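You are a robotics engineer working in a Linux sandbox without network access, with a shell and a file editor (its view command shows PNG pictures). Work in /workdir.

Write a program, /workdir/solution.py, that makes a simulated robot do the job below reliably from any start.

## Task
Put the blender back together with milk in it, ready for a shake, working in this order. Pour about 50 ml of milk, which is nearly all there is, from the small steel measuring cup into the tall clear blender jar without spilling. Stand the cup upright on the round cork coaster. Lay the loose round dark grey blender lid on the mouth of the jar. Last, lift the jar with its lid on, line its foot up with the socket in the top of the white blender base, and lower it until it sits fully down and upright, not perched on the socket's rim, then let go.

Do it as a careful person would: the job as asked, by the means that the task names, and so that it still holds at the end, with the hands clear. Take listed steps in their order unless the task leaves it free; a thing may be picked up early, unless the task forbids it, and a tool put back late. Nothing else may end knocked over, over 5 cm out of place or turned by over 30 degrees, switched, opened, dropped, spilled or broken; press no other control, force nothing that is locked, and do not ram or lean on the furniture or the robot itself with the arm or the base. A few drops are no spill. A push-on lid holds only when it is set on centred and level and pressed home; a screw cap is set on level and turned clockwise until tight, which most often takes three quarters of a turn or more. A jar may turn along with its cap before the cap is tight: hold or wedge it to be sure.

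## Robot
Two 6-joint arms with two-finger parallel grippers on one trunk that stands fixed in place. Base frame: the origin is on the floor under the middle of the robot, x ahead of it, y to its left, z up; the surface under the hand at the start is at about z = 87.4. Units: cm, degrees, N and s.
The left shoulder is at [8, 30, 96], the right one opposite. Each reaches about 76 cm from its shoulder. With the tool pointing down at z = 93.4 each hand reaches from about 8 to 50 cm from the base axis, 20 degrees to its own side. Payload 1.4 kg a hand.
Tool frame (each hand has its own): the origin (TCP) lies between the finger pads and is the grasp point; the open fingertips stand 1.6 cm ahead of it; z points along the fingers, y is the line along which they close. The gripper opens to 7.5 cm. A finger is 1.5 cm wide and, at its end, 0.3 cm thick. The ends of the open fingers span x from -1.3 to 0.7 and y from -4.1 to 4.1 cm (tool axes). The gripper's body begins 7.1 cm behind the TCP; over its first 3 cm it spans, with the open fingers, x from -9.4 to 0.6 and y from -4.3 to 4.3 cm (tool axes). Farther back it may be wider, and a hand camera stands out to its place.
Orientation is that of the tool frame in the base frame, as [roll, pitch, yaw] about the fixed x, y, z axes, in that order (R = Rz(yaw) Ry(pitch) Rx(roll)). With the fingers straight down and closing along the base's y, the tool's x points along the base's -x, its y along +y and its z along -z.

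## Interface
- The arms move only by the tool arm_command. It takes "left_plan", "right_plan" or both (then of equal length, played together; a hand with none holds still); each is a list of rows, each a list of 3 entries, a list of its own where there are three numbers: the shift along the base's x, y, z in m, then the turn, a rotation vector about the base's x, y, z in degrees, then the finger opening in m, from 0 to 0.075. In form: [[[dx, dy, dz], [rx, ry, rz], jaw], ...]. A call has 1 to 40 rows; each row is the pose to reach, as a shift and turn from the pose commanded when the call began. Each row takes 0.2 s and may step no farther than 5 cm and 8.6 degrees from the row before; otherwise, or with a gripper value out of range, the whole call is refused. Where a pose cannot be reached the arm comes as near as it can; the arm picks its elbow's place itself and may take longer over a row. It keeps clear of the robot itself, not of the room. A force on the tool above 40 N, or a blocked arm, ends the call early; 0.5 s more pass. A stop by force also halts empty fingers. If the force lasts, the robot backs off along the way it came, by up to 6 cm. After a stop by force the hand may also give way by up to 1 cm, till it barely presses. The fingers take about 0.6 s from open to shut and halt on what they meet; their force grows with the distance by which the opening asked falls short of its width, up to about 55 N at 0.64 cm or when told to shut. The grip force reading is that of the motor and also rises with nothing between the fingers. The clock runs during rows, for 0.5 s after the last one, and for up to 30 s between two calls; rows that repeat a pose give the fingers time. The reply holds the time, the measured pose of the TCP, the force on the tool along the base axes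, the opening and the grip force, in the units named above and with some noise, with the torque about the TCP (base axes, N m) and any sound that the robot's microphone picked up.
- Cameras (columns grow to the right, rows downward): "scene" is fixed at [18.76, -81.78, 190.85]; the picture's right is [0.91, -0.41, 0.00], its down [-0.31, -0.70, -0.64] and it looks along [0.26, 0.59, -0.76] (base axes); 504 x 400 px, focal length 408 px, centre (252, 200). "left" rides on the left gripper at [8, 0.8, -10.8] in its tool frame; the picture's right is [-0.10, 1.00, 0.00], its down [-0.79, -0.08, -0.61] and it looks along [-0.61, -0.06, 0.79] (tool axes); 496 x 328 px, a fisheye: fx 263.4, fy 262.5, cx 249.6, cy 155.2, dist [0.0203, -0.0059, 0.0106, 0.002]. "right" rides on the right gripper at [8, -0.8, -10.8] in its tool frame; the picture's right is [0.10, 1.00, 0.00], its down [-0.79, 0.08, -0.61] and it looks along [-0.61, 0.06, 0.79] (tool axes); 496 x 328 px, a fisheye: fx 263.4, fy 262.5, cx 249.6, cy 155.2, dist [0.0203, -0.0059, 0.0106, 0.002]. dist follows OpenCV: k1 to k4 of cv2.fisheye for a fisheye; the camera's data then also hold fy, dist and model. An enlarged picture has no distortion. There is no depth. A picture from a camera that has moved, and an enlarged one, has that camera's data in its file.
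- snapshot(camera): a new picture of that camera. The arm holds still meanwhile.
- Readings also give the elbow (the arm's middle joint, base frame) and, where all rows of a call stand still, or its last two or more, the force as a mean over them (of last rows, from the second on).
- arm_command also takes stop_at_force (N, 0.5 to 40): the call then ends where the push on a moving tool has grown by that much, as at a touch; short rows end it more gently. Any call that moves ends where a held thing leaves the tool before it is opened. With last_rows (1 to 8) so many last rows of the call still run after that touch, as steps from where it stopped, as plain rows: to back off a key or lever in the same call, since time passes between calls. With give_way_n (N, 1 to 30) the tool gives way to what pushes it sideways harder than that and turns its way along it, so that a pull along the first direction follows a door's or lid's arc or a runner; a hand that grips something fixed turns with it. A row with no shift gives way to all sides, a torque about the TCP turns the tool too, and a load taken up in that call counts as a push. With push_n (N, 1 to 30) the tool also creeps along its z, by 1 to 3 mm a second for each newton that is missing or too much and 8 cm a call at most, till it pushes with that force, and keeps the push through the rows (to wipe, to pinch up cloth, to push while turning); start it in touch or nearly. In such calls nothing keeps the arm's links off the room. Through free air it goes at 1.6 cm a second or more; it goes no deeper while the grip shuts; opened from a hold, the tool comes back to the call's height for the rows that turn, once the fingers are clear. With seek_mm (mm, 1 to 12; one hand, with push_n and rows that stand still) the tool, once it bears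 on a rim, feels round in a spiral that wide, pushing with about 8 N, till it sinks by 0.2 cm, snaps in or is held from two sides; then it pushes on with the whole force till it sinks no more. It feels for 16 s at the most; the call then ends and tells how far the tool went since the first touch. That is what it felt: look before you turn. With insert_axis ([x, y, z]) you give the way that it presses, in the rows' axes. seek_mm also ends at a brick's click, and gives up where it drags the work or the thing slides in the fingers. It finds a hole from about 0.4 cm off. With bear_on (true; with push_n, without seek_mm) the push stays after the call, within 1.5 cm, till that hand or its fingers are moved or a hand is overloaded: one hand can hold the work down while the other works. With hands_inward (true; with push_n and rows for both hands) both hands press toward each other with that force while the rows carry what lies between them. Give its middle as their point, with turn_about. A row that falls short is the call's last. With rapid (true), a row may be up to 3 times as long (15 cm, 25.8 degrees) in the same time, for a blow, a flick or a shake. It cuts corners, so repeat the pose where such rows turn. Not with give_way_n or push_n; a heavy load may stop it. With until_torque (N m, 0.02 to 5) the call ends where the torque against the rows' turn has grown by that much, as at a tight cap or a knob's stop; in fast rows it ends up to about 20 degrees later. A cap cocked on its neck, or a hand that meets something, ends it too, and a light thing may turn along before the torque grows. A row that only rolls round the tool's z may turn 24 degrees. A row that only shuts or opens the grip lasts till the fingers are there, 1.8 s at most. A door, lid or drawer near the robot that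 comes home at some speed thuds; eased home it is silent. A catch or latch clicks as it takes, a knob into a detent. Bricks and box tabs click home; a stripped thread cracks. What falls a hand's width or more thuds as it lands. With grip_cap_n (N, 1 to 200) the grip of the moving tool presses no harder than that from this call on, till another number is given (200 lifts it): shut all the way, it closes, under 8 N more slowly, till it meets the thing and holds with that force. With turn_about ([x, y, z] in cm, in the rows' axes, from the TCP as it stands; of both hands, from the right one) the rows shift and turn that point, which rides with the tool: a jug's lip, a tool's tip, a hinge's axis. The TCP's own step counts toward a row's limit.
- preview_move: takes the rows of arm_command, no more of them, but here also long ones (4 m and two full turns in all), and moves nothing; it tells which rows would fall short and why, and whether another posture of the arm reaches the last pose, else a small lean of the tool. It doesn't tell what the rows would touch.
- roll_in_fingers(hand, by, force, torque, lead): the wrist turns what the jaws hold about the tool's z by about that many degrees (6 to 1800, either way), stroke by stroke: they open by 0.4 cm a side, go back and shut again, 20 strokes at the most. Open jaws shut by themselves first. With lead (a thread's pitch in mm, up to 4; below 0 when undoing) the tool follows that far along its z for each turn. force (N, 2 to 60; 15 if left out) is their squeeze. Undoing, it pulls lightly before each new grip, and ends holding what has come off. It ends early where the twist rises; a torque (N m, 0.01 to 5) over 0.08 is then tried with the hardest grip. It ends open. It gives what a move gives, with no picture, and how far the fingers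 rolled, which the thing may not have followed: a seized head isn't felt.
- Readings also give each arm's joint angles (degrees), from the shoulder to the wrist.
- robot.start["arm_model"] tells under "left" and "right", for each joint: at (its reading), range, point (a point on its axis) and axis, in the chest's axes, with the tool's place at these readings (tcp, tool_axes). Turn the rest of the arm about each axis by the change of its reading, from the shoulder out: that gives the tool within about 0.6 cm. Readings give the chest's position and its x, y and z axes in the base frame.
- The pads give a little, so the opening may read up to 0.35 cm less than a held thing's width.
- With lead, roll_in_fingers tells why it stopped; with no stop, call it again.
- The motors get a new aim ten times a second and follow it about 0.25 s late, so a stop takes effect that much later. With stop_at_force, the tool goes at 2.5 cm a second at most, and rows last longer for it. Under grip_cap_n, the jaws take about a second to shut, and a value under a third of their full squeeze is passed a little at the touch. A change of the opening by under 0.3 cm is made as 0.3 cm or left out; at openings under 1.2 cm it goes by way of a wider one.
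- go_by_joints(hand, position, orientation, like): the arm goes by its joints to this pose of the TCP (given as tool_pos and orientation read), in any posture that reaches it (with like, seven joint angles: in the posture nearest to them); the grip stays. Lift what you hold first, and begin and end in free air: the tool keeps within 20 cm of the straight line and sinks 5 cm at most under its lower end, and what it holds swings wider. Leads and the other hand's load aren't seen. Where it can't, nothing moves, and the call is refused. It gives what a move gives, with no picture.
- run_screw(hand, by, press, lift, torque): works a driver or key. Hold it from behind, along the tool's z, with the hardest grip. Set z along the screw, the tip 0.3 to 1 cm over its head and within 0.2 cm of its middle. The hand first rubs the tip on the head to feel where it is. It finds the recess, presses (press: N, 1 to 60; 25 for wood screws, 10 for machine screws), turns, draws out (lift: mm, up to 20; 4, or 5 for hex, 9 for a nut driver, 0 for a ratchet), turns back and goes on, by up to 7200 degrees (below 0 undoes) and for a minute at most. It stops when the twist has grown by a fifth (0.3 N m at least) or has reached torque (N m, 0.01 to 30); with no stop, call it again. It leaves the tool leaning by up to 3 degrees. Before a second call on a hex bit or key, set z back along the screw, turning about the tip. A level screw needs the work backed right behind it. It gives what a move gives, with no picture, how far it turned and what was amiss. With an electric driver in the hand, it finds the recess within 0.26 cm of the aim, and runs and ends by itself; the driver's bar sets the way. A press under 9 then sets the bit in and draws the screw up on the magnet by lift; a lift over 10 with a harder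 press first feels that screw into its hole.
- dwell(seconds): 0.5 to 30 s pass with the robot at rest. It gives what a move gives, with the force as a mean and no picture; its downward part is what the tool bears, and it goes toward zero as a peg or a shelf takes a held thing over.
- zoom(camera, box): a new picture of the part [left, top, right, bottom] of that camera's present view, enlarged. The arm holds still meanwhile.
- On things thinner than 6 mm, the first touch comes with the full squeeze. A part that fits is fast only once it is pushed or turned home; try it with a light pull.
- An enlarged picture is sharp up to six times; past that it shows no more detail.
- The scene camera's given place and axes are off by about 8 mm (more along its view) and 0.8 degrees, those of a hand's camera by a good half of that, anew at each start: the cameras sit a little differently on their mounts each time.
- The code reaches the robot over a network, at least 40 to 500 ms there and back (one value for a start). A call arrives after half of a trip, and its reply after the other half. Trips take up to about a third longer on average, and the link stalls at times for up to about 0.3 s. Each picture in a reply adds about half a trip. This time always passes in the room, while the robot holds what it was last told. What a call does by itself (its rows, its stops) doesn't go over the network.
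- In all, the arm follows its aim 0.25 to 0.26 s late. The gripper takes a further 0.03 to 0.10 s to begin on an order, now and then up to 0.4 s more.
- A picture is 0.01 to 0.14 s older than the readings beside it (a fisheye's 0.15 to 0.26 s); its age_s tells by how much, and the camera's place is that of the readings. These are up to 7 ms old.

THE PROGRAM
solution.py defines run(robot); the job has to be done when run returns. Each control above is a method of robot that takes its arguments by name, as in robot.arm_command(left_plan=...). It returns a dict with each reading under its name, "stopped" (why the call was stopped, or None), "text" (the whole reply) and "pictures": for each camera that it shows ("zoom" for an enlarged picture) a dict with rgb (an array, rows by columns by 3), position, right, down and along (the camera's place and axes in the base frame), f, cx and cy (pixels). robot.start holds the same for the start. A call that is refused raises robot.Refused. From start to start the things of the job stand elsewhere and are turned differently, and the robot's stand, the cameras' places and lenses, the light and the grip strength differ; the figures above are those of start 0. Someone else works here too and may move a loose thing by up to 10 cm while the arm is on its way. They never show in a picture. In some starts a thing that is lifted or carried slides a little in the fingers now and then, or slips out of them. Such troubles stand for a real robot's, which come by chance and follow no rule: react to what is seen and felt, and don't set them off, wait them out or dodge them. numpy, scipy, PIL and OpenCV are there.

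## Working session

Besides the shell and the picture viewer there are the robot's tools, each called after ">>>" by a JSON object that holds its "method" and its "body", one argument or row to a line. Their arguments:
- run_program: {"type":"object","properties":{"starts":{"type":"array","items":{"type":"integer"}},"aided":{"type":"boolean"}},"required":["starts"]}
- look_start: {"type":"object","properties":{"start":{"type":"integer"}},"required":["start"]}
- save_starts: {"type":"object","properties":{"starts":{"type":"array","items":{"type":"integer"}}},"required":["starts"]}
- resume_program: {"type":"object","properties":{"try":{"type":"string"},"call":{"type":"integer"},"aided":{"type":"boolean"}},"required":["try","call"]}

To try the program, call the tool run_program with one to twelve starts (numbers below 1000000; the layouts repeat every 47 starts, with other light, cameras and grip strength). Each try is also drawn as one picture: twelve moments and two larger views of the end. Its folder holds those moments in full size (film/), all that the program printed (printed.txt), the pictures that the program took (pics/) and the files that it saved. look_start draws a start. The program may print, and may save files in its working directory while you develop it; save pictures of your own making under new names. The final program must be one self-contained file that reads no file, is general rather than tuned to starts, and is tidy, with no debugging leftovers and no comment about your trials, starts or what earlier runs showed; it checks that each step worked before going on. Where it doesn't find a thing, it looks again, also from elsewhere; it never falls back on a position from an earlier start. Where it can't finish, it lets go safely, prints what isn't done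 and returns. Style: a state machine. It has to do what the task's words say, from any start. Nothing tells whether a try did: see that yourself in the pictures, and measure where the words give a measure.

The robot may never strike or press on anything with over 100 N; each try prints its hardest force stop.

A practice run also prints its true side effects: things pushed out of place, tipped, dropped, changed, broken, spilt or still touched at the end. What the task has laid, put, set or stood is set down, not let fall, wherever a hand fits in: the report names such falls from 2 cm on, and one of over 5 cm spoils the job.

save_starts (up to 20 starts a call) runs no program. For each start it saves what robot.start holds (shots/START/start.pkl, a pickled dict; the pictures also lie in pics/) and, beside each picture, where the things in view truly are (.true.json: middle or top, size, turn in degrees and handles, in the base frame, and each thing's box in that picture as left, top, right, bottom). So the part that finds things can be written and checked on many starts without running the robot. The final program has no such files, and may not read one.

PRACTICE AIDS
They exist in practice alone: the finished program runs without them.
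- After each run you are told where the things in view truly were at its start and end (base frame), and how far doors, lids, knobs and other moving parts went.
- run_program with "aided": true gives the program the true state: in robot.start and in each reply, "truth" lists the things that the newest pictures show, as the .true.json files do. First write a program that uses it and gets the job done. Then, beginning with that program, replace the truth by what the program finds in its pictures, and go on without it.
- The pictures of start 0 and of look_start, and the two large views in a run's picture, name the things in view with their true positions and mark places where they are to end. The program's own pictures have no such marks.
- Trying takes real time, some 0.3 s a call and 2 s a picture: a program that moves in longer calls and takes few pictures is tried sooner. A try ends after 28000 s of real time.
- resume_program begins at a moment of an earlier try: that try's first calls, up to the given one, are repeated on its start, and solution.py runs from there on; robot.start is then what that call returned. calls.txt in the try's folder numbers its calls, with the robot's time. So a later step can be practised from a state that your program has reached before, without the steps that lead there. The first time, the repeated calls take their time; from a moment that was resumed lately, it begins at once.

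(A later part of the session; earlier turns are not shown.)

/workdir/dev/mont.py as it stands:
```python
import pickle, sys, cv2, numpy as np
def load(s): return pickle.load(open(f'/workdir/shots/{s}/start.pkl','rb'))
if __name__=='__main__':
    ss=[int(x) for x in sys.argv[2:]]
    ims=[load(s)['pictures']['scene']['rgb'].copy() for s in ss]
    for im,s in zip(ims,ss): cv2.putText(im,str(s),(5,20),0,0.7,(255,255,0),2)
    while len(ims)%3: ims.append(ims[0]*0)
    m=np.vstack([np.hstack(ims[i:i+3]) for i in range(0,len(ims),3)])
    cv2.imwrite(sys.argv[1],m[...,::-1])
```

View /workdir/dev/m.png

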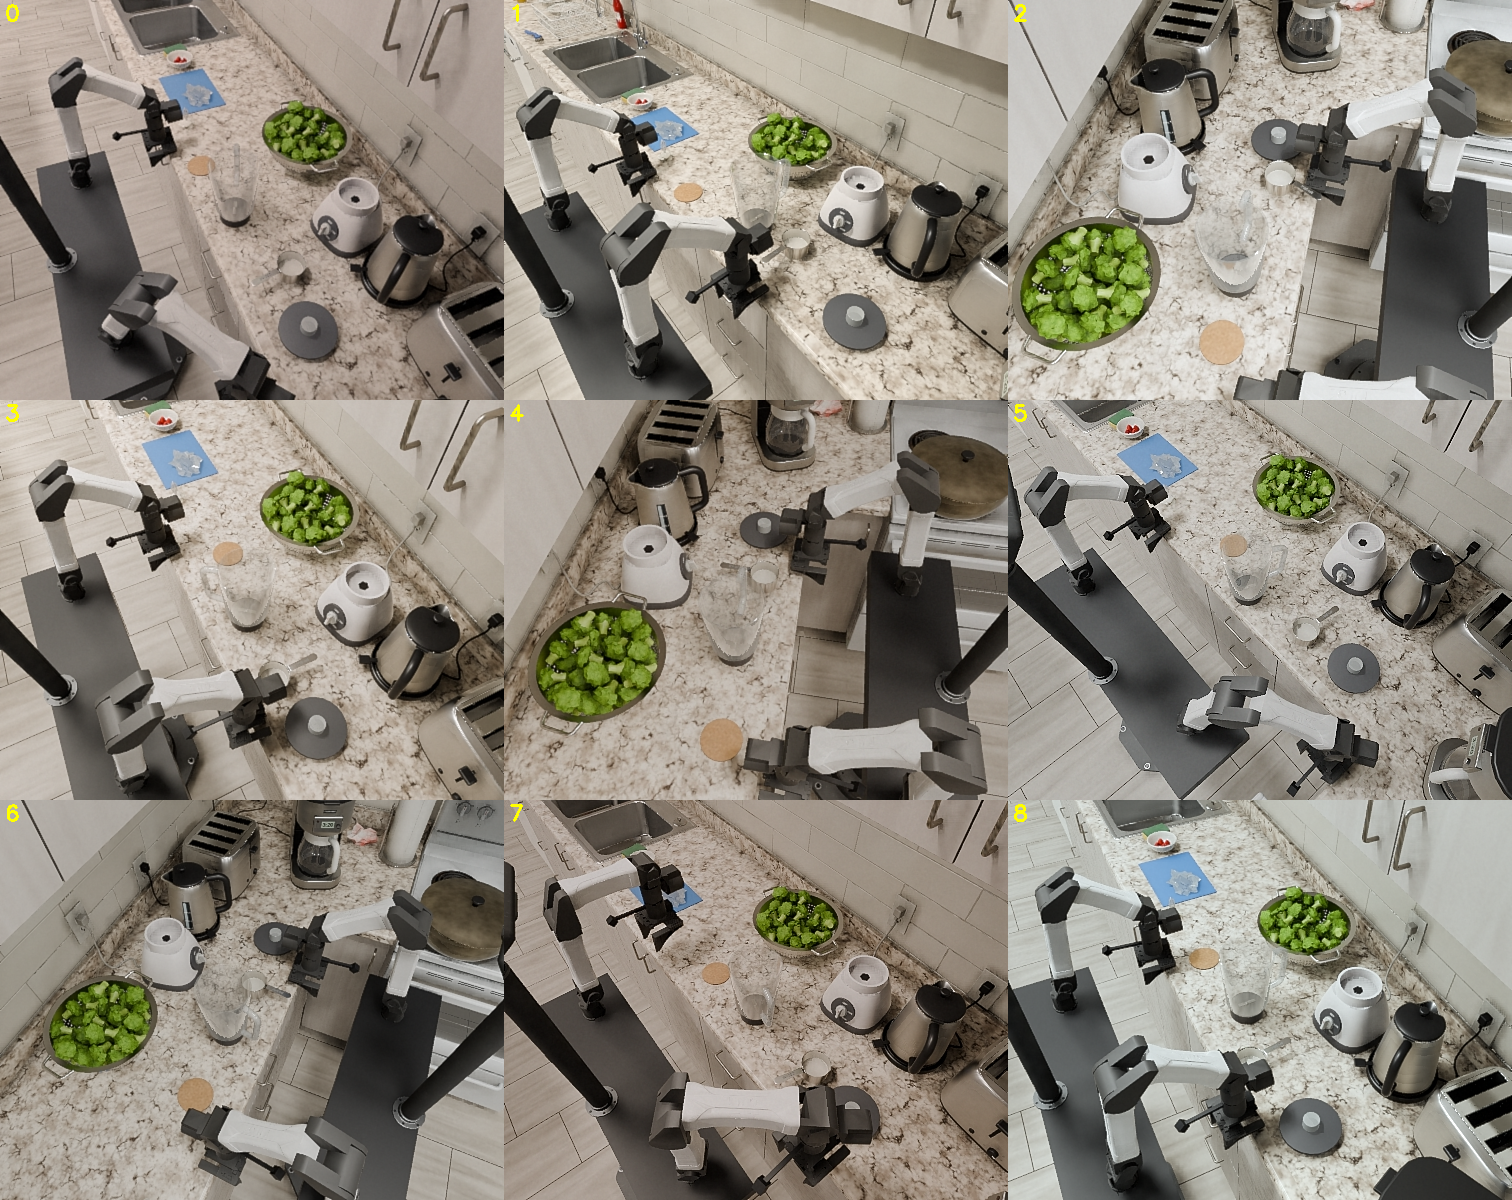

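View /workdir/dev/a.png

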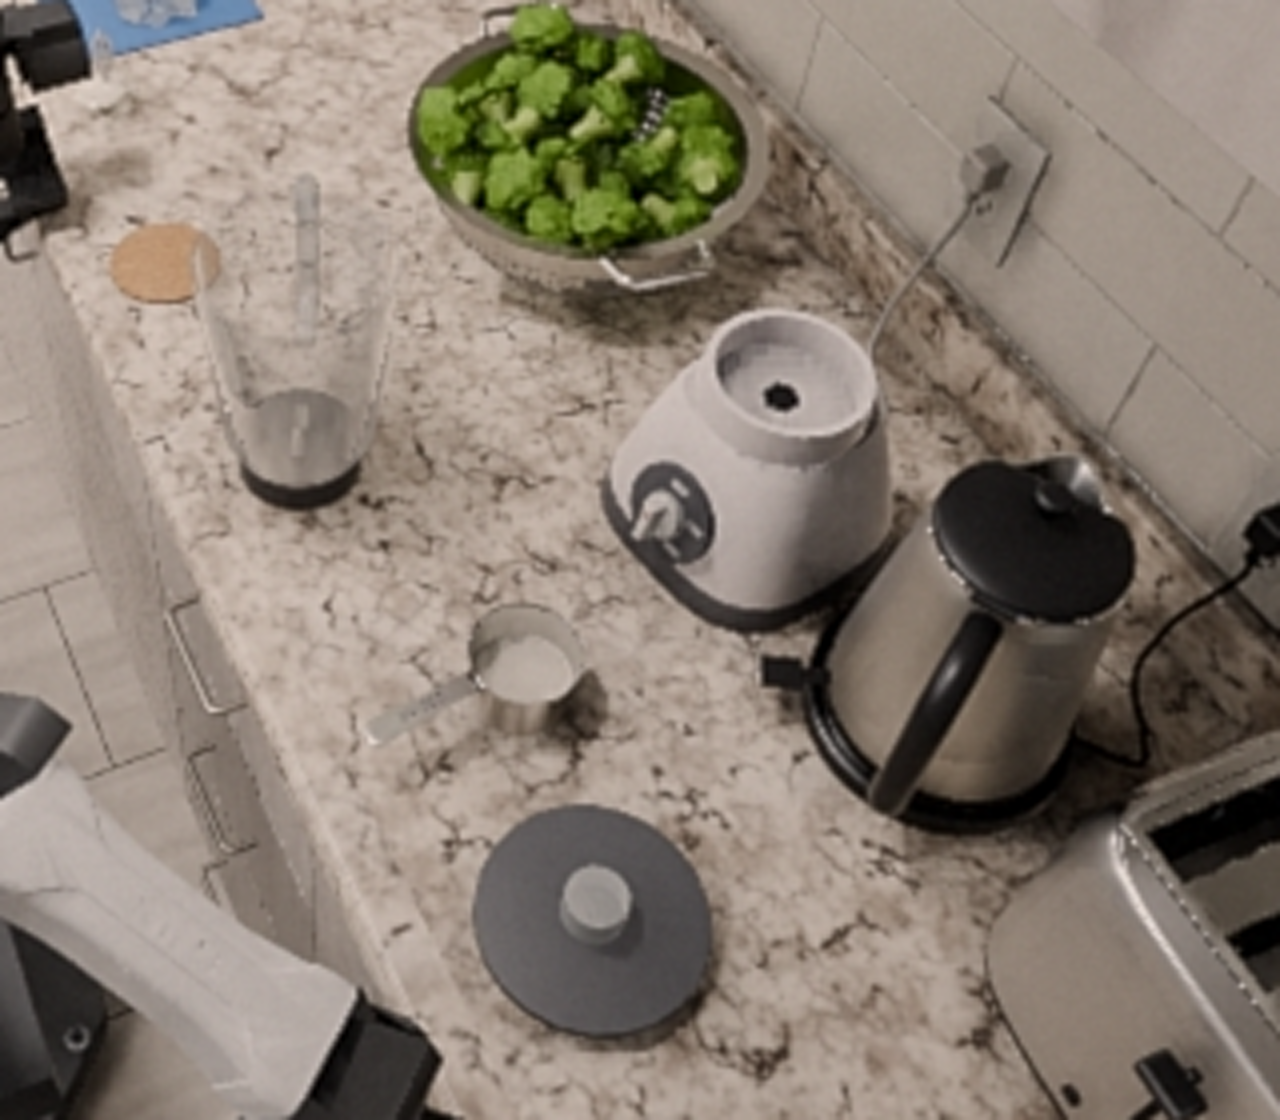

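```bash
cd /workdir; python3 - <<'E'
import json, numpy as np, pickle
from collections import Counter
C=Counter()
for s in range(47):
    t=json.load(open(f'shots/{s}/pics/000_scene.true.json'))['things']
    for x in t: C[(x['name'],str(x.get('size')),str(x.get('foot_top_z')))]+=1
    T={x['name']:x for x in t}
    j=T['blender jar'];c=T['measuring cup']
    hj=np.array(j['handles'][0])-j['centre']; hc=np.array(c['handles'][0])-c['centre']
    d=pickle.load(open(f'shots/{s}/start.pkl','rb'));p=d['pictures']['scene']
    print(s,'jar h %.1f %.0f'%(np.hypot(*hj[:2]),np.degrees(np.arctan2(hj[1],hj[0]))),j['yaw'],'cup h %.1f %.0f'%(np.hypot(*hc[:2]),np.degrees(np.arctan2(hc[1],hc[0]))),c['yaw'],p['position'],p['f'],d['left_tool_pos'],d['right_tool_pos'])
for k,v in sorted(C.items()): print(k,v)
E
cat > solution.py <<'E'
import pickle, numpy as np
def proj(p,X):
    d=np.array(X)-p['position']
    return np.array([p['cx']+p['f']*(d@p['right'])/(d@p['along']),p['cy']+p['f']*(d@p['down'])/(d@p['along'])])
def run(robot):
    p=robot.start['pictures']['scene']
    out={}
    print(robot.start['truth'])
    T={t['name']:t for t in robot.start['truth']}
    for n,h in (('measuring cup',42),('blender jar',60),('blender jar lid',42),('blender base jar seat',42)):
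        c=T[n].get('centre',T[n].get('top'))
        u,v=proj(p,c)
        r=robot.zoom(camera='scene',box=[int(u-h),int(v-h),int(u+h),int(v+h)])
        print(r['text'], {k:(v if k!='rgb' else v.shape) for k,v in r['pictures']['zoom'].items()})
        out[n]=r
    pickle.dump(out,open('z.pkl','wb'))
E
```

```text
0 jar h 8.4 64 -117.0 cup h 4.8 -173 -173.0 [ 18.76 -81.78 190.85] 408.5 [30.54, 30.24, 88.53] [24.58, -59.61, 88.67]
1 jar h 8.4 0 180.0 cup h 4.9 -176 -177.0 [ -0.7  -81.27 178.14] 400.8 [30.45, 30.07, 88.42] [30.26, -30.07, 88.47]
2 jar h 8.4 -93 87.0 cup h 4.9 156 155.0 [ 34.9   48.82 194.93] 491.9 [30.58, 29.82, 88.47] [30.6, -29.96, 88.45]
3 jar h 8.5 141 -39.0 cup h 4.9 1 1.0 [ 22.   -61.09 195.09] 427.3 [30.71, 30.22, 88.53] [30.67, -30.14, 88.45]
4 jar h 8.4 -91 88.0 cup h 4.9 -2 -3.0 [ 37.79  54.26 191.66] 440.4 [30.33, 30.04, 88.88] [30.7, -30.25, 88.45]
5 jar h 8.4 -24 156.0 cup h 4.9 -6 -6.0 [  3.48 -60.38 200.17] 393.8 [30.23, 30.08, 89.16] [23.32, -60.58, 88.68]
6 jar h 8.4 163 -18.0 cup h 4.9 174 174.0 [ 21.86  47.2  192.15] 386.1 [30.77, 29.81, 88.51] [30.6, -29.91, 88.43]
7 jar h 8.4 -107 73.0 cup h 4.9 168 168.0 [  5.47 -57.98 188.03] 379.9 [30.64, 29.94, 103.2] [23.52, -46.06, 103.39]
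8 jar h 8.4 0 180.0 cup h 4.8 7 7.0 [  8.44 -92.89 210.73] 546.4 [30.63, 30.26, 88.44] [30.55, -30.24, 88.42]
9 jar h 8.4 165 -16.0 cup h 4.8 40 40.0 [ 25.28 -63.76 193.53] 398.5 [30.62, 30.12, 103.36] [23.8, -46.12, 103.41]
10 jar h 8.4 167 -13.0 cup h 4.8 34 34.0 [-17.42 -47.46 190.02] 397.7 [30.58, 30.0, 88.49] [23.83, -60.25, 88.59]
11 jar h 8.5 159 -21.0 cup h 4.8 -156 -156.0 [ 10.84  55.93 178.24] 369.2 [30.31, 29.97, 88.92] [30.68, -29.99, 88.43]
12 jar h 8.4 179 -2.0 cup h 4.9 -75 -75.0 [  9.11  93.48 190.19] 496.8 [30.23, 30.03, 89.14] [29.17, -37.73, 88.44]
13 jar h 8.4 93 -87.0 cup h 4.8 97 97.0 [ 10.31 -64.36 186.21] 405.5 [30.64, 30.02, 88.59] [30.96, -30.23, 88.59]
14 jar h 8.3 -174 6.0 cup h 4.9 -169 -170.0 [  6.38 -75.61 191.45] 368.9 [30.77, 30.21, 88.55] [22.79, -60.42, 88.7]
15 jar h 8.4 0 180.0 cup h 4.9 -59 -59.0 [ 20.79  61.29 179.1 ] 377.3 [30.75, 30.22, 88.51] [30.67, -30.26, 88.43]
16 jar h 8.4 167 -13.0 cup h 4.9 136 136.0 [ 13.16 -70.15 183.11] 395.0 [30.49, 30.01, 88.8] [30.61, -30.26, 88.43]
17 jar h 8.4 -99 81.0 cup h 4.9 -166 -166.0 [ -3.98 -72.58 165.51] 393.5 [30.69, 29.78, 88.47] [30.57, -29.76, 88.44]
18 jar h 8.4 -8 173.0 cup h 4.9 -73 -73.0 [  3.5  -50.48 199.43] 502.2 [30.74, 30.09, 88.47] [30.73, -30.0, 88.46]
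19 jar h 8.4 0 180.0 cup h 4.9 90 90.0 [ 29.72  69.92 222.06] 549.5 [30.55, 29.78, 88.48] [29.92, -24.53, 88.44]
20 jar h 8.4 172 -8.0 cup h 4.9 -179 -178.0 [  2.22 -77.41 178.79] 403.2 [30.64, 30.16, 88.43] [30.6, -30.01, 88.43]
21 jar h 8.4 -82 98.0 cup h 4.8 -174 -173.0 [ 47.75  50.59 194.99] 450.2 [30.69, 29.83, 88.65] [30.94, -30.09, 88.64]
22 jar h 8.4 0 180.0 cup h 4.9 104 104.0 [ 19.01  66.23 170.77] 353.4 [30.67, 29.81, 88.56] [30.87, -30.08, 88.54]
23 jar h 8.4 12 -168.0 cup h 4.8 130 131.0 [ -1.43  94.54 181.21] 524.5 [30.62, 29.81, 88.46] [30.59, -29.77, 88.47]
24 jar h 8.4 0 180.0 cup h 4.8 -173 -173.0 [ 11.8  -65.34 199.58] 444.0 [30.67, 30.01, 88.48] [30.74, -30.0, 88.43]
25 jar h 8.4 89 -92.0 cup h 4.9 21 21.0 [ -8.95 -51.91 181.86] 398.0 [30.72, 29.78, 88.43] [29.33, -37.69, 88.41]
26 jar h 8.4 0 180.0 cup h 4.9 64 64.0 [ 20.96 -56.35 196.16] 410.8 [30.64, 29.75, 88.51] [29.35, -37.58, 88.41]
27 jar h 8.4 0 180.0 cup h 4.9 101 102.0 [  2.99 -41.55 193.11] 457.9 [30.65, 30.18, 88.47] [30.64, -30.04, 88.42]
28 jar h 8.4 106 -74.0 cup h 4.9 9 10.0 [-11.8  -61.68 189.11] 488.1 [30.72, 30.07, 88.47] [23.17, -60.22, 88.58]
29 jar h 8.4 0 180.0 cup h 4.9 -171 -170.0 [ -0.27 -59.86 191.64] 442.4 [30.54, 30.05, 88.5] [29.18, -37.45, 88.36]
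30 jar h 8.4 -95 85.0 cup h 4.9 -1 -1.0 [ 37.6   63.7  229.34] 549.5 [30.52, 30.22, 88.73] [28.99, -37.48, 88.42]
31 jar h 8.4 -17 163.0 cup h 4.9 169 170.0 [-20.18 -79.71 220.07] 522.7 [30.56, 30.0, 88.52] [23.96, -60.16, 88.5]
32 jar h 8.4 86 -94.0 cup h 4.9 -2 -3.0 [ 30.09 -89.03 168.84] 384.5 [30.65, 30.01, 88.49] [30.61, -30.02, 88.43]
33 jar h 8.4 5 -175.0 cup h 4.8 37 37.0 [ 15.14  58.99 177.83] 373.9 [30.62, 30.01, 88.43] [28.98, -37.71, 88.43]
34 jar h 8.5 -166 14.0 cup h 4.9 175 175.0 [ 37.18  45.68 199.69] 477.2 [30.52, 30.0, 88.44] [30.64, -30.0, 88.44]
35 jar h 8.4 0 180.0 cup h 4.9 95 95.0 [ 47.97  50.08 196.4 ] 488.5 [30.51, 30.02, 88.75] [30.75, -30.27, 88.44]
36 jar h 8.4 1 -180.0 cup h 4.9 -94 -93.0 [ 37.18  59.17 186.01] 503.7 [30.72, 29.74, 88.46] [30.61, -30.24, 88.43]
37 jar h 8.4 89 -91.0 cup h 4.8 -18 -19.0 [ 18.81 -57.23 195.99] 452.3 [30.5, 29.99, 88.67] [30.65, -30.22, 88.4]
38 jar h 8.4 91 -88.0 cup h 4.9 -145 -145.0 [  6.79 -42.69 195.25] 418.4 [30.65, 29.99, 88.5] [29.33, -37.88, 88.46]
39 jar h 8.4 -5 175.0 cup h 4.8 -78 -79.0 [   3.16 -105.7   206.46] 549.5 [30.27, 30.18, 88.48] [30.53, -30.05, 88.43]
40 jar h 8.4 -3 177.0 cup h 4.9 88 88.0 [ -0.86 -59.63 187.45] 433.2 [30.6, 30.05, 88.44] [29.27, -37.86, 88.44]
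41 jar h 8.4 0 180.0 cup h 4.9 -20 -20.0 [ 31.08 -78.52 183.31] 361.8 [30.58, 29.92, 103.32] [23.68, -46.27, 103.47]
42 jar h 8.4 0 180.0 cup h 4.9 165 164.0 [ 10.69 -62.29 192.39] 399.1 [30.57, 30.18, 103.32] [23.69, -46.27, 103.45]
43 jar h 8.4 5 -176.0 cup h 4.9 169 168.0 [ 44.61  49.93 196.52] 435.8 [30.63, 30.19, 88.53] [30.55, -30.02, 88.45]
44 jar h 8.4 2 -178.0 cup h 4.9 -127 -126.0 [  5.64 -75.82 219.67] 549.5 [30.59, 30.2, 88.5] [30.69, -29.9, 88.46]
45 jar h 8.4 -8 172.0 cup h 4.9 -172 -172.0 [-20.62 -73.17 208.62] 549.5 [30.6, 30.04, 88.45] [30.56, -30.0, 88.42]
46 jar h 8.4 -172 7.0 cup h 4.8 -11 -11.0 [ 23.58  60.82 183.96] 495.1 [30.57, 29.78, 88.53] [24.83, -59.37, 88.67]
('aluminium dutch pot', '[40.1, 30.8, 9.8]', '[92.8, 102.6]') 1
('aluminium dutch pot lid', '[32.0, 32.0, 5.4]', '[102.1, 107.5]') 1
('blender base dial', 'None', 'None') 37
('blender base jar seat', '[10.0, 10.0]', 'None') 47
('blender jar', '[19.6, 14.4, 22.0]', '[91.4, 113.4]') 47
('blender jar lid', '[15.0, 15.0, 4.2]', '[91.4, 95.6]') 47
('breakfast top drawer', 'None', 'None') 31
('broccoli floret', '[5.7, 5.2, 5.5]', '[100.6, 109.9]') 29
('broccoli floret', '[5.7, 5.2, 5.5]', '[91.6, 100.4]') 18
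('broccoli floret', '[5.7, 5.2, 5.5]', '[93.5, 100.6]') 6
('broccoli floret', '[5.7, 5.2, 5.5]', '[94.9, 102.7]') 14
('broccoli floret', '[5.7, 5.2, 5.5]', '[96.8, 104.8]') 11
('broccoli floret', '[5.7, 5.2, 5.5]', '[97.3, 105.3]') 29
('broccoli floret', '[5.7, 5.2, 5.5]', '[98.5, 107.9]') 3
('broccoli floret', '[5.7, 5.2, 5.5]', '[98.8, 106.6]') 4
('broccoli floret', '[5.7, 5.2, 5.5]', '[99.2, 108.4]') 4
('coffee carafe', '[19.7, 15.0, 16.4]', '[96.0, 112.4]') 14
('coffee maker brew button', 'None', 'None') 2
('cork coaster', '[9.6, 9.6, 0.5]', '[91.4, 91.9]') 47
('corner cupboard door', 'None', 'None') 7
('crumpled freezer bag', '[12.0, 15.0, 2.5]', '[91.9, 94.4]') 47
('kettle switch', 'None', 'None') 40
('knotted salt sachet', '[6.5, 5.5, 8.2]', '[91.4, 99.6]') 47
('measuring cup', '[16.5, 7.8, 5.2]', '[91.4, 96.6]') 47
('pot cupboard right door', 'None', 'None') 43
('small cutting board', '[20.0, 28.0, 0.5]', '[91.4, 91.9]') 24
```

>>> {"method": "run_program", "body": {
  "starts": [0],
  "aided": true
}}

```text
start 0: the program ran to its end; ended at 1 s after 4 calls; force stops 0; side effects: none; picture: runs/004_start0/film.png
truly, at the start (base frame, cm): measuring cup middle [49.5, -33.8, 94.0], turned -173.0 degrees; blender jar middle [48.7, -6.2, 102.4], turned -117.0 degrees; cork coaster middle [45.2, 15.9, 91.6], turned -55.0 degrees; blender jar lid middle [50.0, -50.0, 93.5], turned -180.0 degrees; blender base jar seat top [76.5, -26.5, 104.9], turned -80.0 degrees; knotted salt sachet middle [47.5, 38.5, 95.5], turned 180.0 degrees; crumpled freezer bag middle [57.0, 54.0, 93.1], turned 180.0 degrees; coffee carafe middle [46.1, -86.3, 104.2], turned 138.0 degrees; small cutting board middle [56.0, 58.5, 91.6], turned -180.0 degrees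; corner cupboard door middle [25.3, -69.9, 48.7], turned to 0.0 degrees (shut 0.0, open 100.0); pot cupboard right door middle [39.9, 27.1, 48.7], turned to 0.0 degrees (shut 0.0, open 100.0)
truly, at the end (base frame, cm): measuring cup middle [49.5, -33.8, 94.0], turned -173.0 degrees; blender jar middle [48.7, -6.2, 102.4], turned -117.0 degrees; cork coaster middle [45.2, 15.9, 91.6], turned -55.0 degrees; blender jar lid middle [50.0, -50.0, 93.5], turned -180.0 degrees; blender base jar seat top [76.5, -26.5, 104.9], turned -80.0 degrees; knotted salt sachet middle [47.5, 38.5, 95.5], turned 180.0 degrees; crumpled freezer bag middle [57.0, 54.0, 93.1], turned 180.0 degrees; coffee carafe middle [46.1, -86.3, 104.2], turned 138.0 degrees; small cutting board middle [56.0, 58.5, 91.6], turned -180.0 degrees; corner cupboard door middle [25.3, -69.9, 48.7], turned to 0.0 degrees (shut 0.0, open 100.0); pot cupboard right door middle [39.9, 27.1, 48.7], turned to 0.0 degrees (shut 0.0, open 100.0)
truly, parts that move: corner cupboard door turns from 0 (shut) to 100 (open) degrees: 0 at the start, 0 to 0 on the way, 0 at the end; pot cupboard right door turns from 0 (shut) to 100 (open) degrees: 0 at the start, 0 to 0 on the way, 0 at the end
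 jar lid', 'centre': [50.0, -50.0, 93.5], 'size': [15.0, 15.0, 4.2], 'yaw': -180.0, 'tilt': 0, 'foot_top_z': [91.4, 95.6], 'handles': [[50.0, -50.0, 94.4]]}, {'name': 'blender base jar seat', 'top': [76.5, -26.5, 104.9], 'size': [10.0, 10.0], 'yaw': -80.0}, {'name': 'knotted salt sachet', 'centre': [47.5, 38.5, 95.5], 'size': [6.5, 5.5, 8.2], 'yaw': 180.0, 'tilt': 0, 'foot_top_z': [91.4, 99.6]}, {'name': 'crumpled freezer bag', 'centre': [57.0, 54.0, 93.1], 'size': [12.0, 15.0, 2.5], 'yaw': 180.0, 'tilt': 0, 'foot_top_z': [91.9, 94.4]}, {'name': 'coffee carafe', 'centre': [46.1, -86.3, 104.2], 'size': [19.7, 15.0, 16.4], 'yaw': 138.0, 'tilt': 0, 'foot_top_z': [96.0, 112.4], 'handles': [[39.9, -80.8, 106.0]]}, {'name': 'small cutting board', 'centre': [56.0, 58.5, 91.6], 'size': [20.0, 28.0, 0.5], 'yaw': -180.0, 'tilt': 0, 'foot_top_z': [91.4, 91.9]}, {'name': 'corner cupboard door', 'centre': [25.3, -69.9, 48.7], 'handles': [[16.5, -66.0, 76.7]], 'moves': 'turns', 'axis': [0.0, 0.0, -1.0], 'pivot': [38.4, -69.1, 10.0], 'now': 0.0, 'shut_open': [0.0, 100.0]}, {'name': 'pot cupboard right door', 'centre': [39.9, 27.1, 48.7], 'handles': [[36.0, 41.9, 76.7]], 'moves': 'turns', 'axis': [0.0, 0.0, 1.0], 'pivot': [39.1, 7.9, 10.0], 'now': 0.0, 'shut_open': [0.0, 100.0]}]
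4.76 times; it has an f, cx and cy of its own {'position': array([ 18.76, -81.78, 190.85]), 'right': array([ 0.9128, -0.4085,  0.    ]), 'down': array([-0.3124, -0.6982, -0.6441]), 'along': array([ 0.2631,  0.588 , -0.7649]), 'f': 1945.0, 'cx': 104.4, 'cy': -138.1, 'age_s': 0.029, 'rgb': (400, 504, 3)}
3.33 times; it has an f, cx and cy of its own {'position': array([ 18.76, -81.78, 190.85]), 'right': array([ 0.9128, -0.4085,  0.    ]), 'down': array([-0.3124, -0.6982, -0.6441]), 'along': array([ 0.2631,  0.588 , -0.7649]), 'f': 1361.5, 'cx': 295.3, 'cy': 260.0, 'age_s': 0.039, 'rgb': (400, 504, 3)}
4.76 times; it has an f, cx and cy of its own {'position': array([ 18.76, -81.78, 190.85]), 'right': array([ 0.9128, -0.4085,  0.    ]), 'down': array([-0.3124, -0.6982, -0.6441]), 'along': array([ 0.2631,  0.588 , -0.7649]), 'f': 1945.0, 'cx': -43.2, 'cy': -385.7, 'age_s': 0.025, 'rgb': (400, 504, 3)}
4.76 times; it has an f, cx and cy of its own {'position': array([ 18.76, -81.78, 190.85]), 'right': array([ 0.9128, -0.4085,  0.    ]), 'down': array([-0.3124, -0.6982, -0.6441]), 'along': array([ 0.2631,  0.588 , -0.7649]), 'f': 1945.0, 'cx': -262.3, 'cy': 223.8, 'age_s': 0.035, 'rgb': (400, 504, 3)}
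```

```bash
cd /workdir; ls -R runs/004_start0; cat runs/004_start0/calls.txt; python3 - <<'E'
import pickle,cv2,numpy as np
o=pickle.load(open('/workdir/runs/004_start0/z.pkl','rb'))
ims=[cv2.resize(r['pictures']['zoom']['rgb'],None,fx=1.5,fy=1.5,interpolation=cv2.INTER_CUBIC) for r in o.values()]
cv2.imwrite('/workdir/dev/a.png',np.vstack([np.hstack(ims[:2]),np.hstack(ims[2:])])[...,::-1])
print(list(o.values())[0].keys())
E
```

```text
runs/004_start0:
calls.txt
film
film.png
pics
printed.txt
solution.py
z.pkl

runs/004_start0/film:
00_0s.png
01_0s.png
02_0s.png
03_0s.png
04_0s.png
05_0s.png
06_1s.png
07_1s.png
08_1s.png
09_1s.png
10_1s.png
11_1s.png

runs/004_start0/pics:
000_left.json
000_left.png
000_right.json
000_right.png
000_scene.json
000_scene.png
001_zoom.json
001_zoom.png
002_zoom.json
002_zoom.png
003_zoom.json
003_zoom.png
004_zoom.json
004_zoom.png
1 0.1 s zoom
2 0.2 s zoom
3 0.4 s zoom
4 0.5 s zoom
dict_keys(['stopped', 'text', '4.76 times; it has an f, cx and cy of its own', 'truth', 'pictures'])
```

View /workdir/dev/a.png

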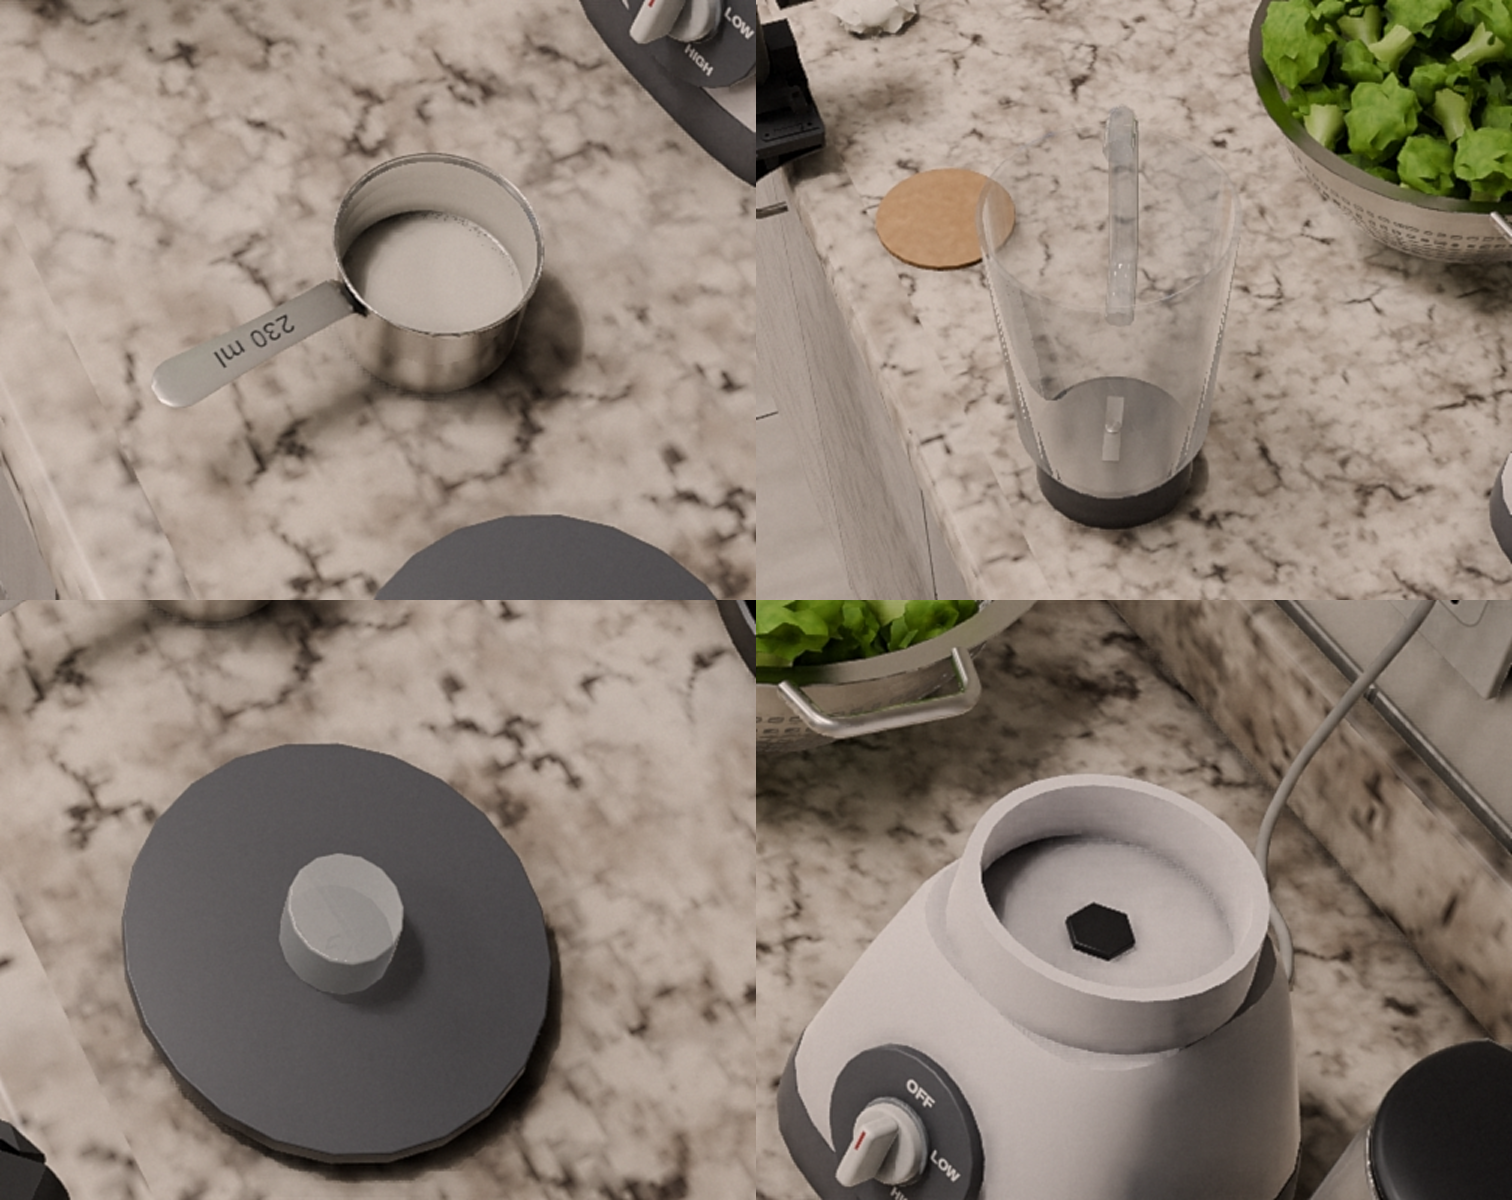

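```bash
cd /workdir; cat > dev/kin.py <<'E'
import numpy as np, cv2, pickle, time
from scipy.spatial.transform import Rotation as Rot

SIDE = {'left': 1.0, 'right': -1.0}
UPPER, FORE, FORE_BEND, WRIST, TOOL_Z, TOOL_X = 26.40, 25.22, 13.77, 7.41, 16.62, 4.41
LO = np.array([-148., -88, 2, -88, 2, -118]); HI = np.array([173., 118, 175, 88, 178, 118])

def rx(a):
    c, s = np.cos(np.radians(a)), np.sin(np.radians(a)); return np.array([[1, 0, 0], [0, c, -s], [0, s, c]])
def ry(a):
    c, s = np.cos(np.radians(a)), np.sin(np.radians(a)); return np.array([[c, 0, s], [0, 1, 0], [-s, 0, c]])
def rz(a):
    c, s = np.cos(np.radians(a)), np.sin(np.radians(a)); return np.array([[c, -s, 0], [s, c, 0], [0, 0, 1]])
def pose(R, p):
    T = np.eye(4); T[:3, :3] = R; T[:3, 3] = p; return T

def fk(hand, q):
    s = SIDE[hand]
    R = rz(-s*q[0]); p = np.array([6, 30*s, 96.]) + R @ [2, 0, 0]
    R = R @ ry(q[1]); p = p + R @ [0, 0, UPPER]
    R = R @ ry(q[2]); p = p + R @ ry(-FORE_BEND) @ [0, 0, FORE]
    R = R @ ry(q[3]); p = p + R @ [0, 0, WRIST]
    R = R @ rx(-s*(q[4]-90)) @ rz(-s*q[5])
    return pose(R, p + R @ [TOOL_X, 0, TOOL_Z])

def ik(hand, T):
    s = SIDE[hand]
    R = T[:3, :3]; W = T[:3, 3] - R @ [TOOL_X, 0, TOOL_Z] - [6, 30*s, 96]
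    a = np.degrees(np.arctan2(W[1], W[0]))
    M = rz(-a) @ R
    pitch = np.arctan2(M[0, 2], M[2, 2]) % (2*np.pi)
    N = ry(-np.degrees(pitch)) @ M
    b = np.degrees(np.arctan2(-N[1, 2], N[2, 2]))
    c = np.degrees(np.arctan2(-N[0, 1], N[0, 0]))
    r = np.hypot(W[0], W[1]) - 2 - WRIST*np.sin(pitch); h = W[2] - WRIST*np.cos(pitch)
    d = np.hypot(r, h)
    ce = (d*d - UPPER**2 - FORE**2)/(2*UPPER*FORE)
    if abs(ce) > 1: return None
    e = np.arccos(ce)
    q2 = np.degrees(np.arctan2(r, h) - np.arctan2(FORE*np.sin(e), UPPER + FORE*np.cos(e)))
    q3 = np.degrees(e) + FORE_BEND
    return np.array([-s*a, q2, q3, np.degrees(pitch) - q2 - q3, 90 - s*b, -s*c])

def read_pose(r, hand):
    return pose(Rot.from_euler('xyz', r[hand+'_orientation'], degrees=True).as_matrix(), r[hand+'_tool_pos'])
def read_q(r, hand):
    return np.array(r[hand+'_joint angles'], float)[[0, 1, 3, 4, 5, 6]]
def tool_R(yaw, tilt, roll=0):
    return rz(yaw) @ ry(180 - tilt) @ rz(roll)
E
python3 - <<'E'
import sys; sys.path.insert(0,'/workdir/dev')
from kin import *
from mont import load
np.set_printoptions(precision=2,suppress=True)
for s in (0,5,7,12,19):
    d=load(s)
    for h in SIDE:
        T=read_pose(d,h); q=read_q(d,h); F=fk(h,q)
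        print(s,h,F[:3,3]-T[:3,3],Rot.from_matrix(F[:3,:3]@T[:3,:3].T).as_rotvec(degrees=True),ik(h,T)-q)
        p=d['pictures'][h]; print('   cam',T[:3,:3].T@(p['position']-T[:3,3]),T[:3,:3].T@p['right'],T[:3,:3].T@p['along'],p['f'],p['cx'],p['cy'],p['dist'])
E
```

```text
0 left [ 0.01 -0.04  0.01] [-0.  0.  0.] [-0.07 -0.01  0.03 -0.02 -0.   -0.07]
   cam [  8.05   0.64 -10.8 ] [-0.1  1.  -0. ] [-0.61 -0.06  0.79] 263.4 249.6 155.2 [ 0.02 -0.01  0.01  0.  ]
0 right [-0.04  0.02 -0.02] [ 0.02  0.04 -0.  ] [ 0.02  0.03 -0.1   0.02 -0.02  0.01]
   cam [  7.93  -0.84 -10.84] [0.1 1.  0. ] [-0.61  0.06  0.79] 263.4 249.6 155.2 [ 0.02 -0.01  0.01  0.  ]
5 left [-0.03  0.01  0.  ] [-0.   0.1  0.1] [ 0.04 -0.02  0.01 -0.09  0.   -0.06]
   cam [  8.1    0.81 -10.81] [-0.1  1.   0. ] [-0.61 -0.06  0.79] 263.4 249.6 155.2 [ 0.02 -0.01  0.01  0.  ]
5 right [ 0.01 -0.01 -0.  ] [0.05 0.03 0.  ] [ 0.   -0.08  0.1  -0.08  0.    0.01]
   cam [  8.    -0.87 -10.87] [0.1 1.  0. ] [-0.61  0.06  0.79] 263.4 249.6 155.2 [ 0.02 -0.01  0.01  0.  ]
7 left [ 0.01 -0.05  0.03] [ 0.  -0.1  0. ] [-0.09  0.06  0.02  0.03 -0.   -0.09]
   cam [  7.9    0.69 -10.82] [-0.1  1.   0. ] [-0.61 -0.06  0.79] 263.4 249.6 155.2 [ 0.02 -0.01  0.01  0.  ]
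7 right [ 0.   -0.    0.02] [ 0.01 -0.04  0.  ] [ 0.02  0.    0.06 -0.04  0.03  0.03]
   cam [  7.95  -0.77 -10.84] [0.1 1.  0. ] [-0.61  0.06  0.79] 263.4 249.6 155.2 [ 0.02 -0.01  0.01  0.  ]
12 left [-0.    0.   -0.02] [-0.  0.  0.] [ 0.01 -0.01 -0.04  0.05  0.    0.01]
   cam [  8.02   0.65 -10.78] [-0.1  1.   0. ] [-0.61 -0.06  0.79] 263.4 249.6 155.2 [ 0.02 -0.01  0.01  0.  ]
12 right [0.01 0.02 0.02] [ 0.01 -0.04 -0.  ] [-0.04  0.05 -0.01 -0.    0.02 -0.04]
   cam [  7.88  -0.82 -10.84] [0.1 1.  0. ] [-0.61  0.06  0.79] 263.4 249.6 155.2 [ 0.02 -0.01  0.01  0.  ]
19 left [-0.04  0.01 -0.02] [ 0.   0.1 -0.1] [-0.   -0.04 -0.04 -0.03 -0.    0.1 ]
   cam [  8.13   0.73 -10.75] [-0.1  1.  -0. ] [-0.61 -0.06  0.79] 263.4 249.6 155.2 [ 0.02 -0.01  0.01  0.  ]
19 right [0.02 0.   0.02] [ 0.04 -0.12  0.  ] [ 0.01  0.1  -0.04  0.07  0.02  0.01]
   cam [  7.97  -0.86 -10.82] [ 0.1  1.  -0. ] [-0.61  0.06  0.79] 263.4 249.6 155.2 [ 0.02 -0.01  0.01  0.  ]
```

```bash
cd /workdir; cat > dev/mot.py <<'E'

class Bot:
    def __init__(self, robot):
        self.robot = robot; self.r = robot.start; self.jaw = {'left': 0.075, 'right': 0.075}; self.log = []
    def T(self, h): return read_pose(self.r, h)
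    def q(self, h): return read_q(self.r, h)
    def keep(self, r, tag):
        self.log.append((tag, {k: v for k, v in dict(r).items()})); return r
    def rows(self, h, Ts, jaw=None, **kw):
        if jaw is not None: self.jaw[h] = jaw
        for i in range(0, len(Ts), 40):
            T0 = self.T(h) if i == 0 else Ts[i-1]
            plan = [[((T[:3, 3]-T0[:3, 3])/100).tolist(), Rot.from_matrix(T[:3, :3] @ T0[:3, :3].T).as_rotvec(degrees=True).tolist(), self.jaw[h]] for T in Ts[i:i+40]]
            self.r = self.robot.arm_command(**{h+'_plan': plan}, **kw)
            if self.r['stopped']: print('STOP', self.r['stopped']); break
        return self.r
    def joint_path(self, h, q0, q1, step=3.0, turn=7.0):
        n = 1
        while True:
            Ts = [fk(h, q0+(q1-q0)*t) for t in np.linspace(0, 1, n+1)]
            if all(np.linalg.norm(a[:3, 3]-b[:3, 3]) < step and Rot.from_matrix(a[:3, :3]@b[:3, :3].T).magnitude() < np.radians(turn) for a, b in zip(Ts, Ts[1:])): return Ts[1:]
            n += 1
    def goq(self, h, q, **kw):
        Ts = self.joint_path(h, ik(h, self.T(h)), q)
        return self.rows(h, Ts+[Ts[-1]], **kw)
    def line(self, h, T1, step=2.0, turn=6.0, **kw):
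        T0 = self.T(h); w = Rot.from_matrix(T1[:3, :3]@T0[:3, :3].T).as_rotvec(degrees=True)
        n = int(max(np.linalg.norm(T1[:3, 3]-T0[:3, 3])/step, np.linalg.norm(w)/turn))+1
        Ts = [pose(Rot.from_rotvec(w*t, degrees=True).as_matrix()@T0[:3, :3], T0[:3, 3]+t*(T1[:3, 3]-T0[:3, 3])) for t in np.arange(1, n+1)/n]
        return self.rows(h, Ts+[Ts[-1]], **kw)
    def save(self): pickle.dump(self.log, open('log.pkl', 'wb'))
def ok(q, m=3): return q is not None and (q > LO+m).all() and (q < HI-m).all()
def proj(p, X):
    d = np.array(X)-p['position']
    return np.array([p['cx']+p['f']*(d@p['right'])/(d@p['along']), p['cy']+p['f']*(d@p['down'])/(d@p['along'])])
def zoom_at(b, X, h, cam='scene'):
    u, v = proj(b.robot.start['pictures']['scene'], X)
    w = h*1.26; u = min(max(u, w), 504-w); v = min(max(v, h), 400-h)
    return b.robot.zoom(camera=cam, box=[int(u-w), int(v-h), int(u+w), int(v+h)])
E
cat > dev/e1.py <<'E'

def run(robot):
    b = Bot(robot); b.keep(robot.start, 'start')
    t = time.time()
    r = b.line('right', pose(b.T('right')[:3, :3], b.T('right')[:3, 3]+[0, 0, 18])); print(time.time()-t, r['text'], type(r), r['pictures'].keys(), type(r['pictures']))
    b.line('left', pose(b.T('left')[:3, :3], b.T('left')[:3, 3]+[-6, 0, 18]))
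    b.goq('right', ik('right', pose(tool_R(0, 0), [20, -40, 108])))
    b.keep(robot.snapshot(camera='scene'), 'scene')
    for X in ([52, -48, 91.4], [54, -20, 91.4], [52, 12, 91.4]):
        b.keep(zoom_at(b, X, 75), 'map')
    rng = np.random.default_rng(0)
    n = 0
    while n < 36:
        T = pose(tool_R(rng.uniform(-50, 50), rng.uniform(-10, 65), rng.uniform(-105, 105)), [rng.uniform(28, 52), rng.uniform(-55, -26), rng.uniform(104, 120)])
        q = ik('right', T)
        if not ok(q) or q[2] < 30: continue
        c = T[:3, :3]@[8, -.8, -10.8]+T[:3, 3]; a = T[:3, :3]@[-.45, 0, .89]
        if c[2] < 104 or a[2] > -0.45: continue
        g = c+a*(91.4-c[2])/a[2]
        if not (42 < g[0] < 64 and -60 < g[1] < 0): continue
        Ts = b.joint_path('right', b.q('right'), q)
        pts = np.array([[X[:3, :3]@v+X[:3, 3] for v in ([0, 0, 2], [10, 0, -10.8], [-9, 0, -8], [-4, 0, -17])] for X in Ts]).reshape(-1, 3)
        if pts[:, 2].min() < 101 or np.hypot(*(pts[:, :2]-[47.5, -8.5]).T).min() < 14 or pts[:, 0].max() > 58 or pts[:,1].min()<-68: continue
        t = time.time()
        r = b.goq('right', q); b.keep(r, 'hand'); n += 1
        print(n, round(time.time()-t, 1), q.round(1), (b.q('right')-q).round(1), (b.T('right')[:3, 3]-T[:3, 3]).round(2), r['right_contact_force'], list(r['pictures']))
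    b.save()
E
cat dev/kin.py dev/mot.py dev/e1.py > solution.py
```

```text
(no output)
```

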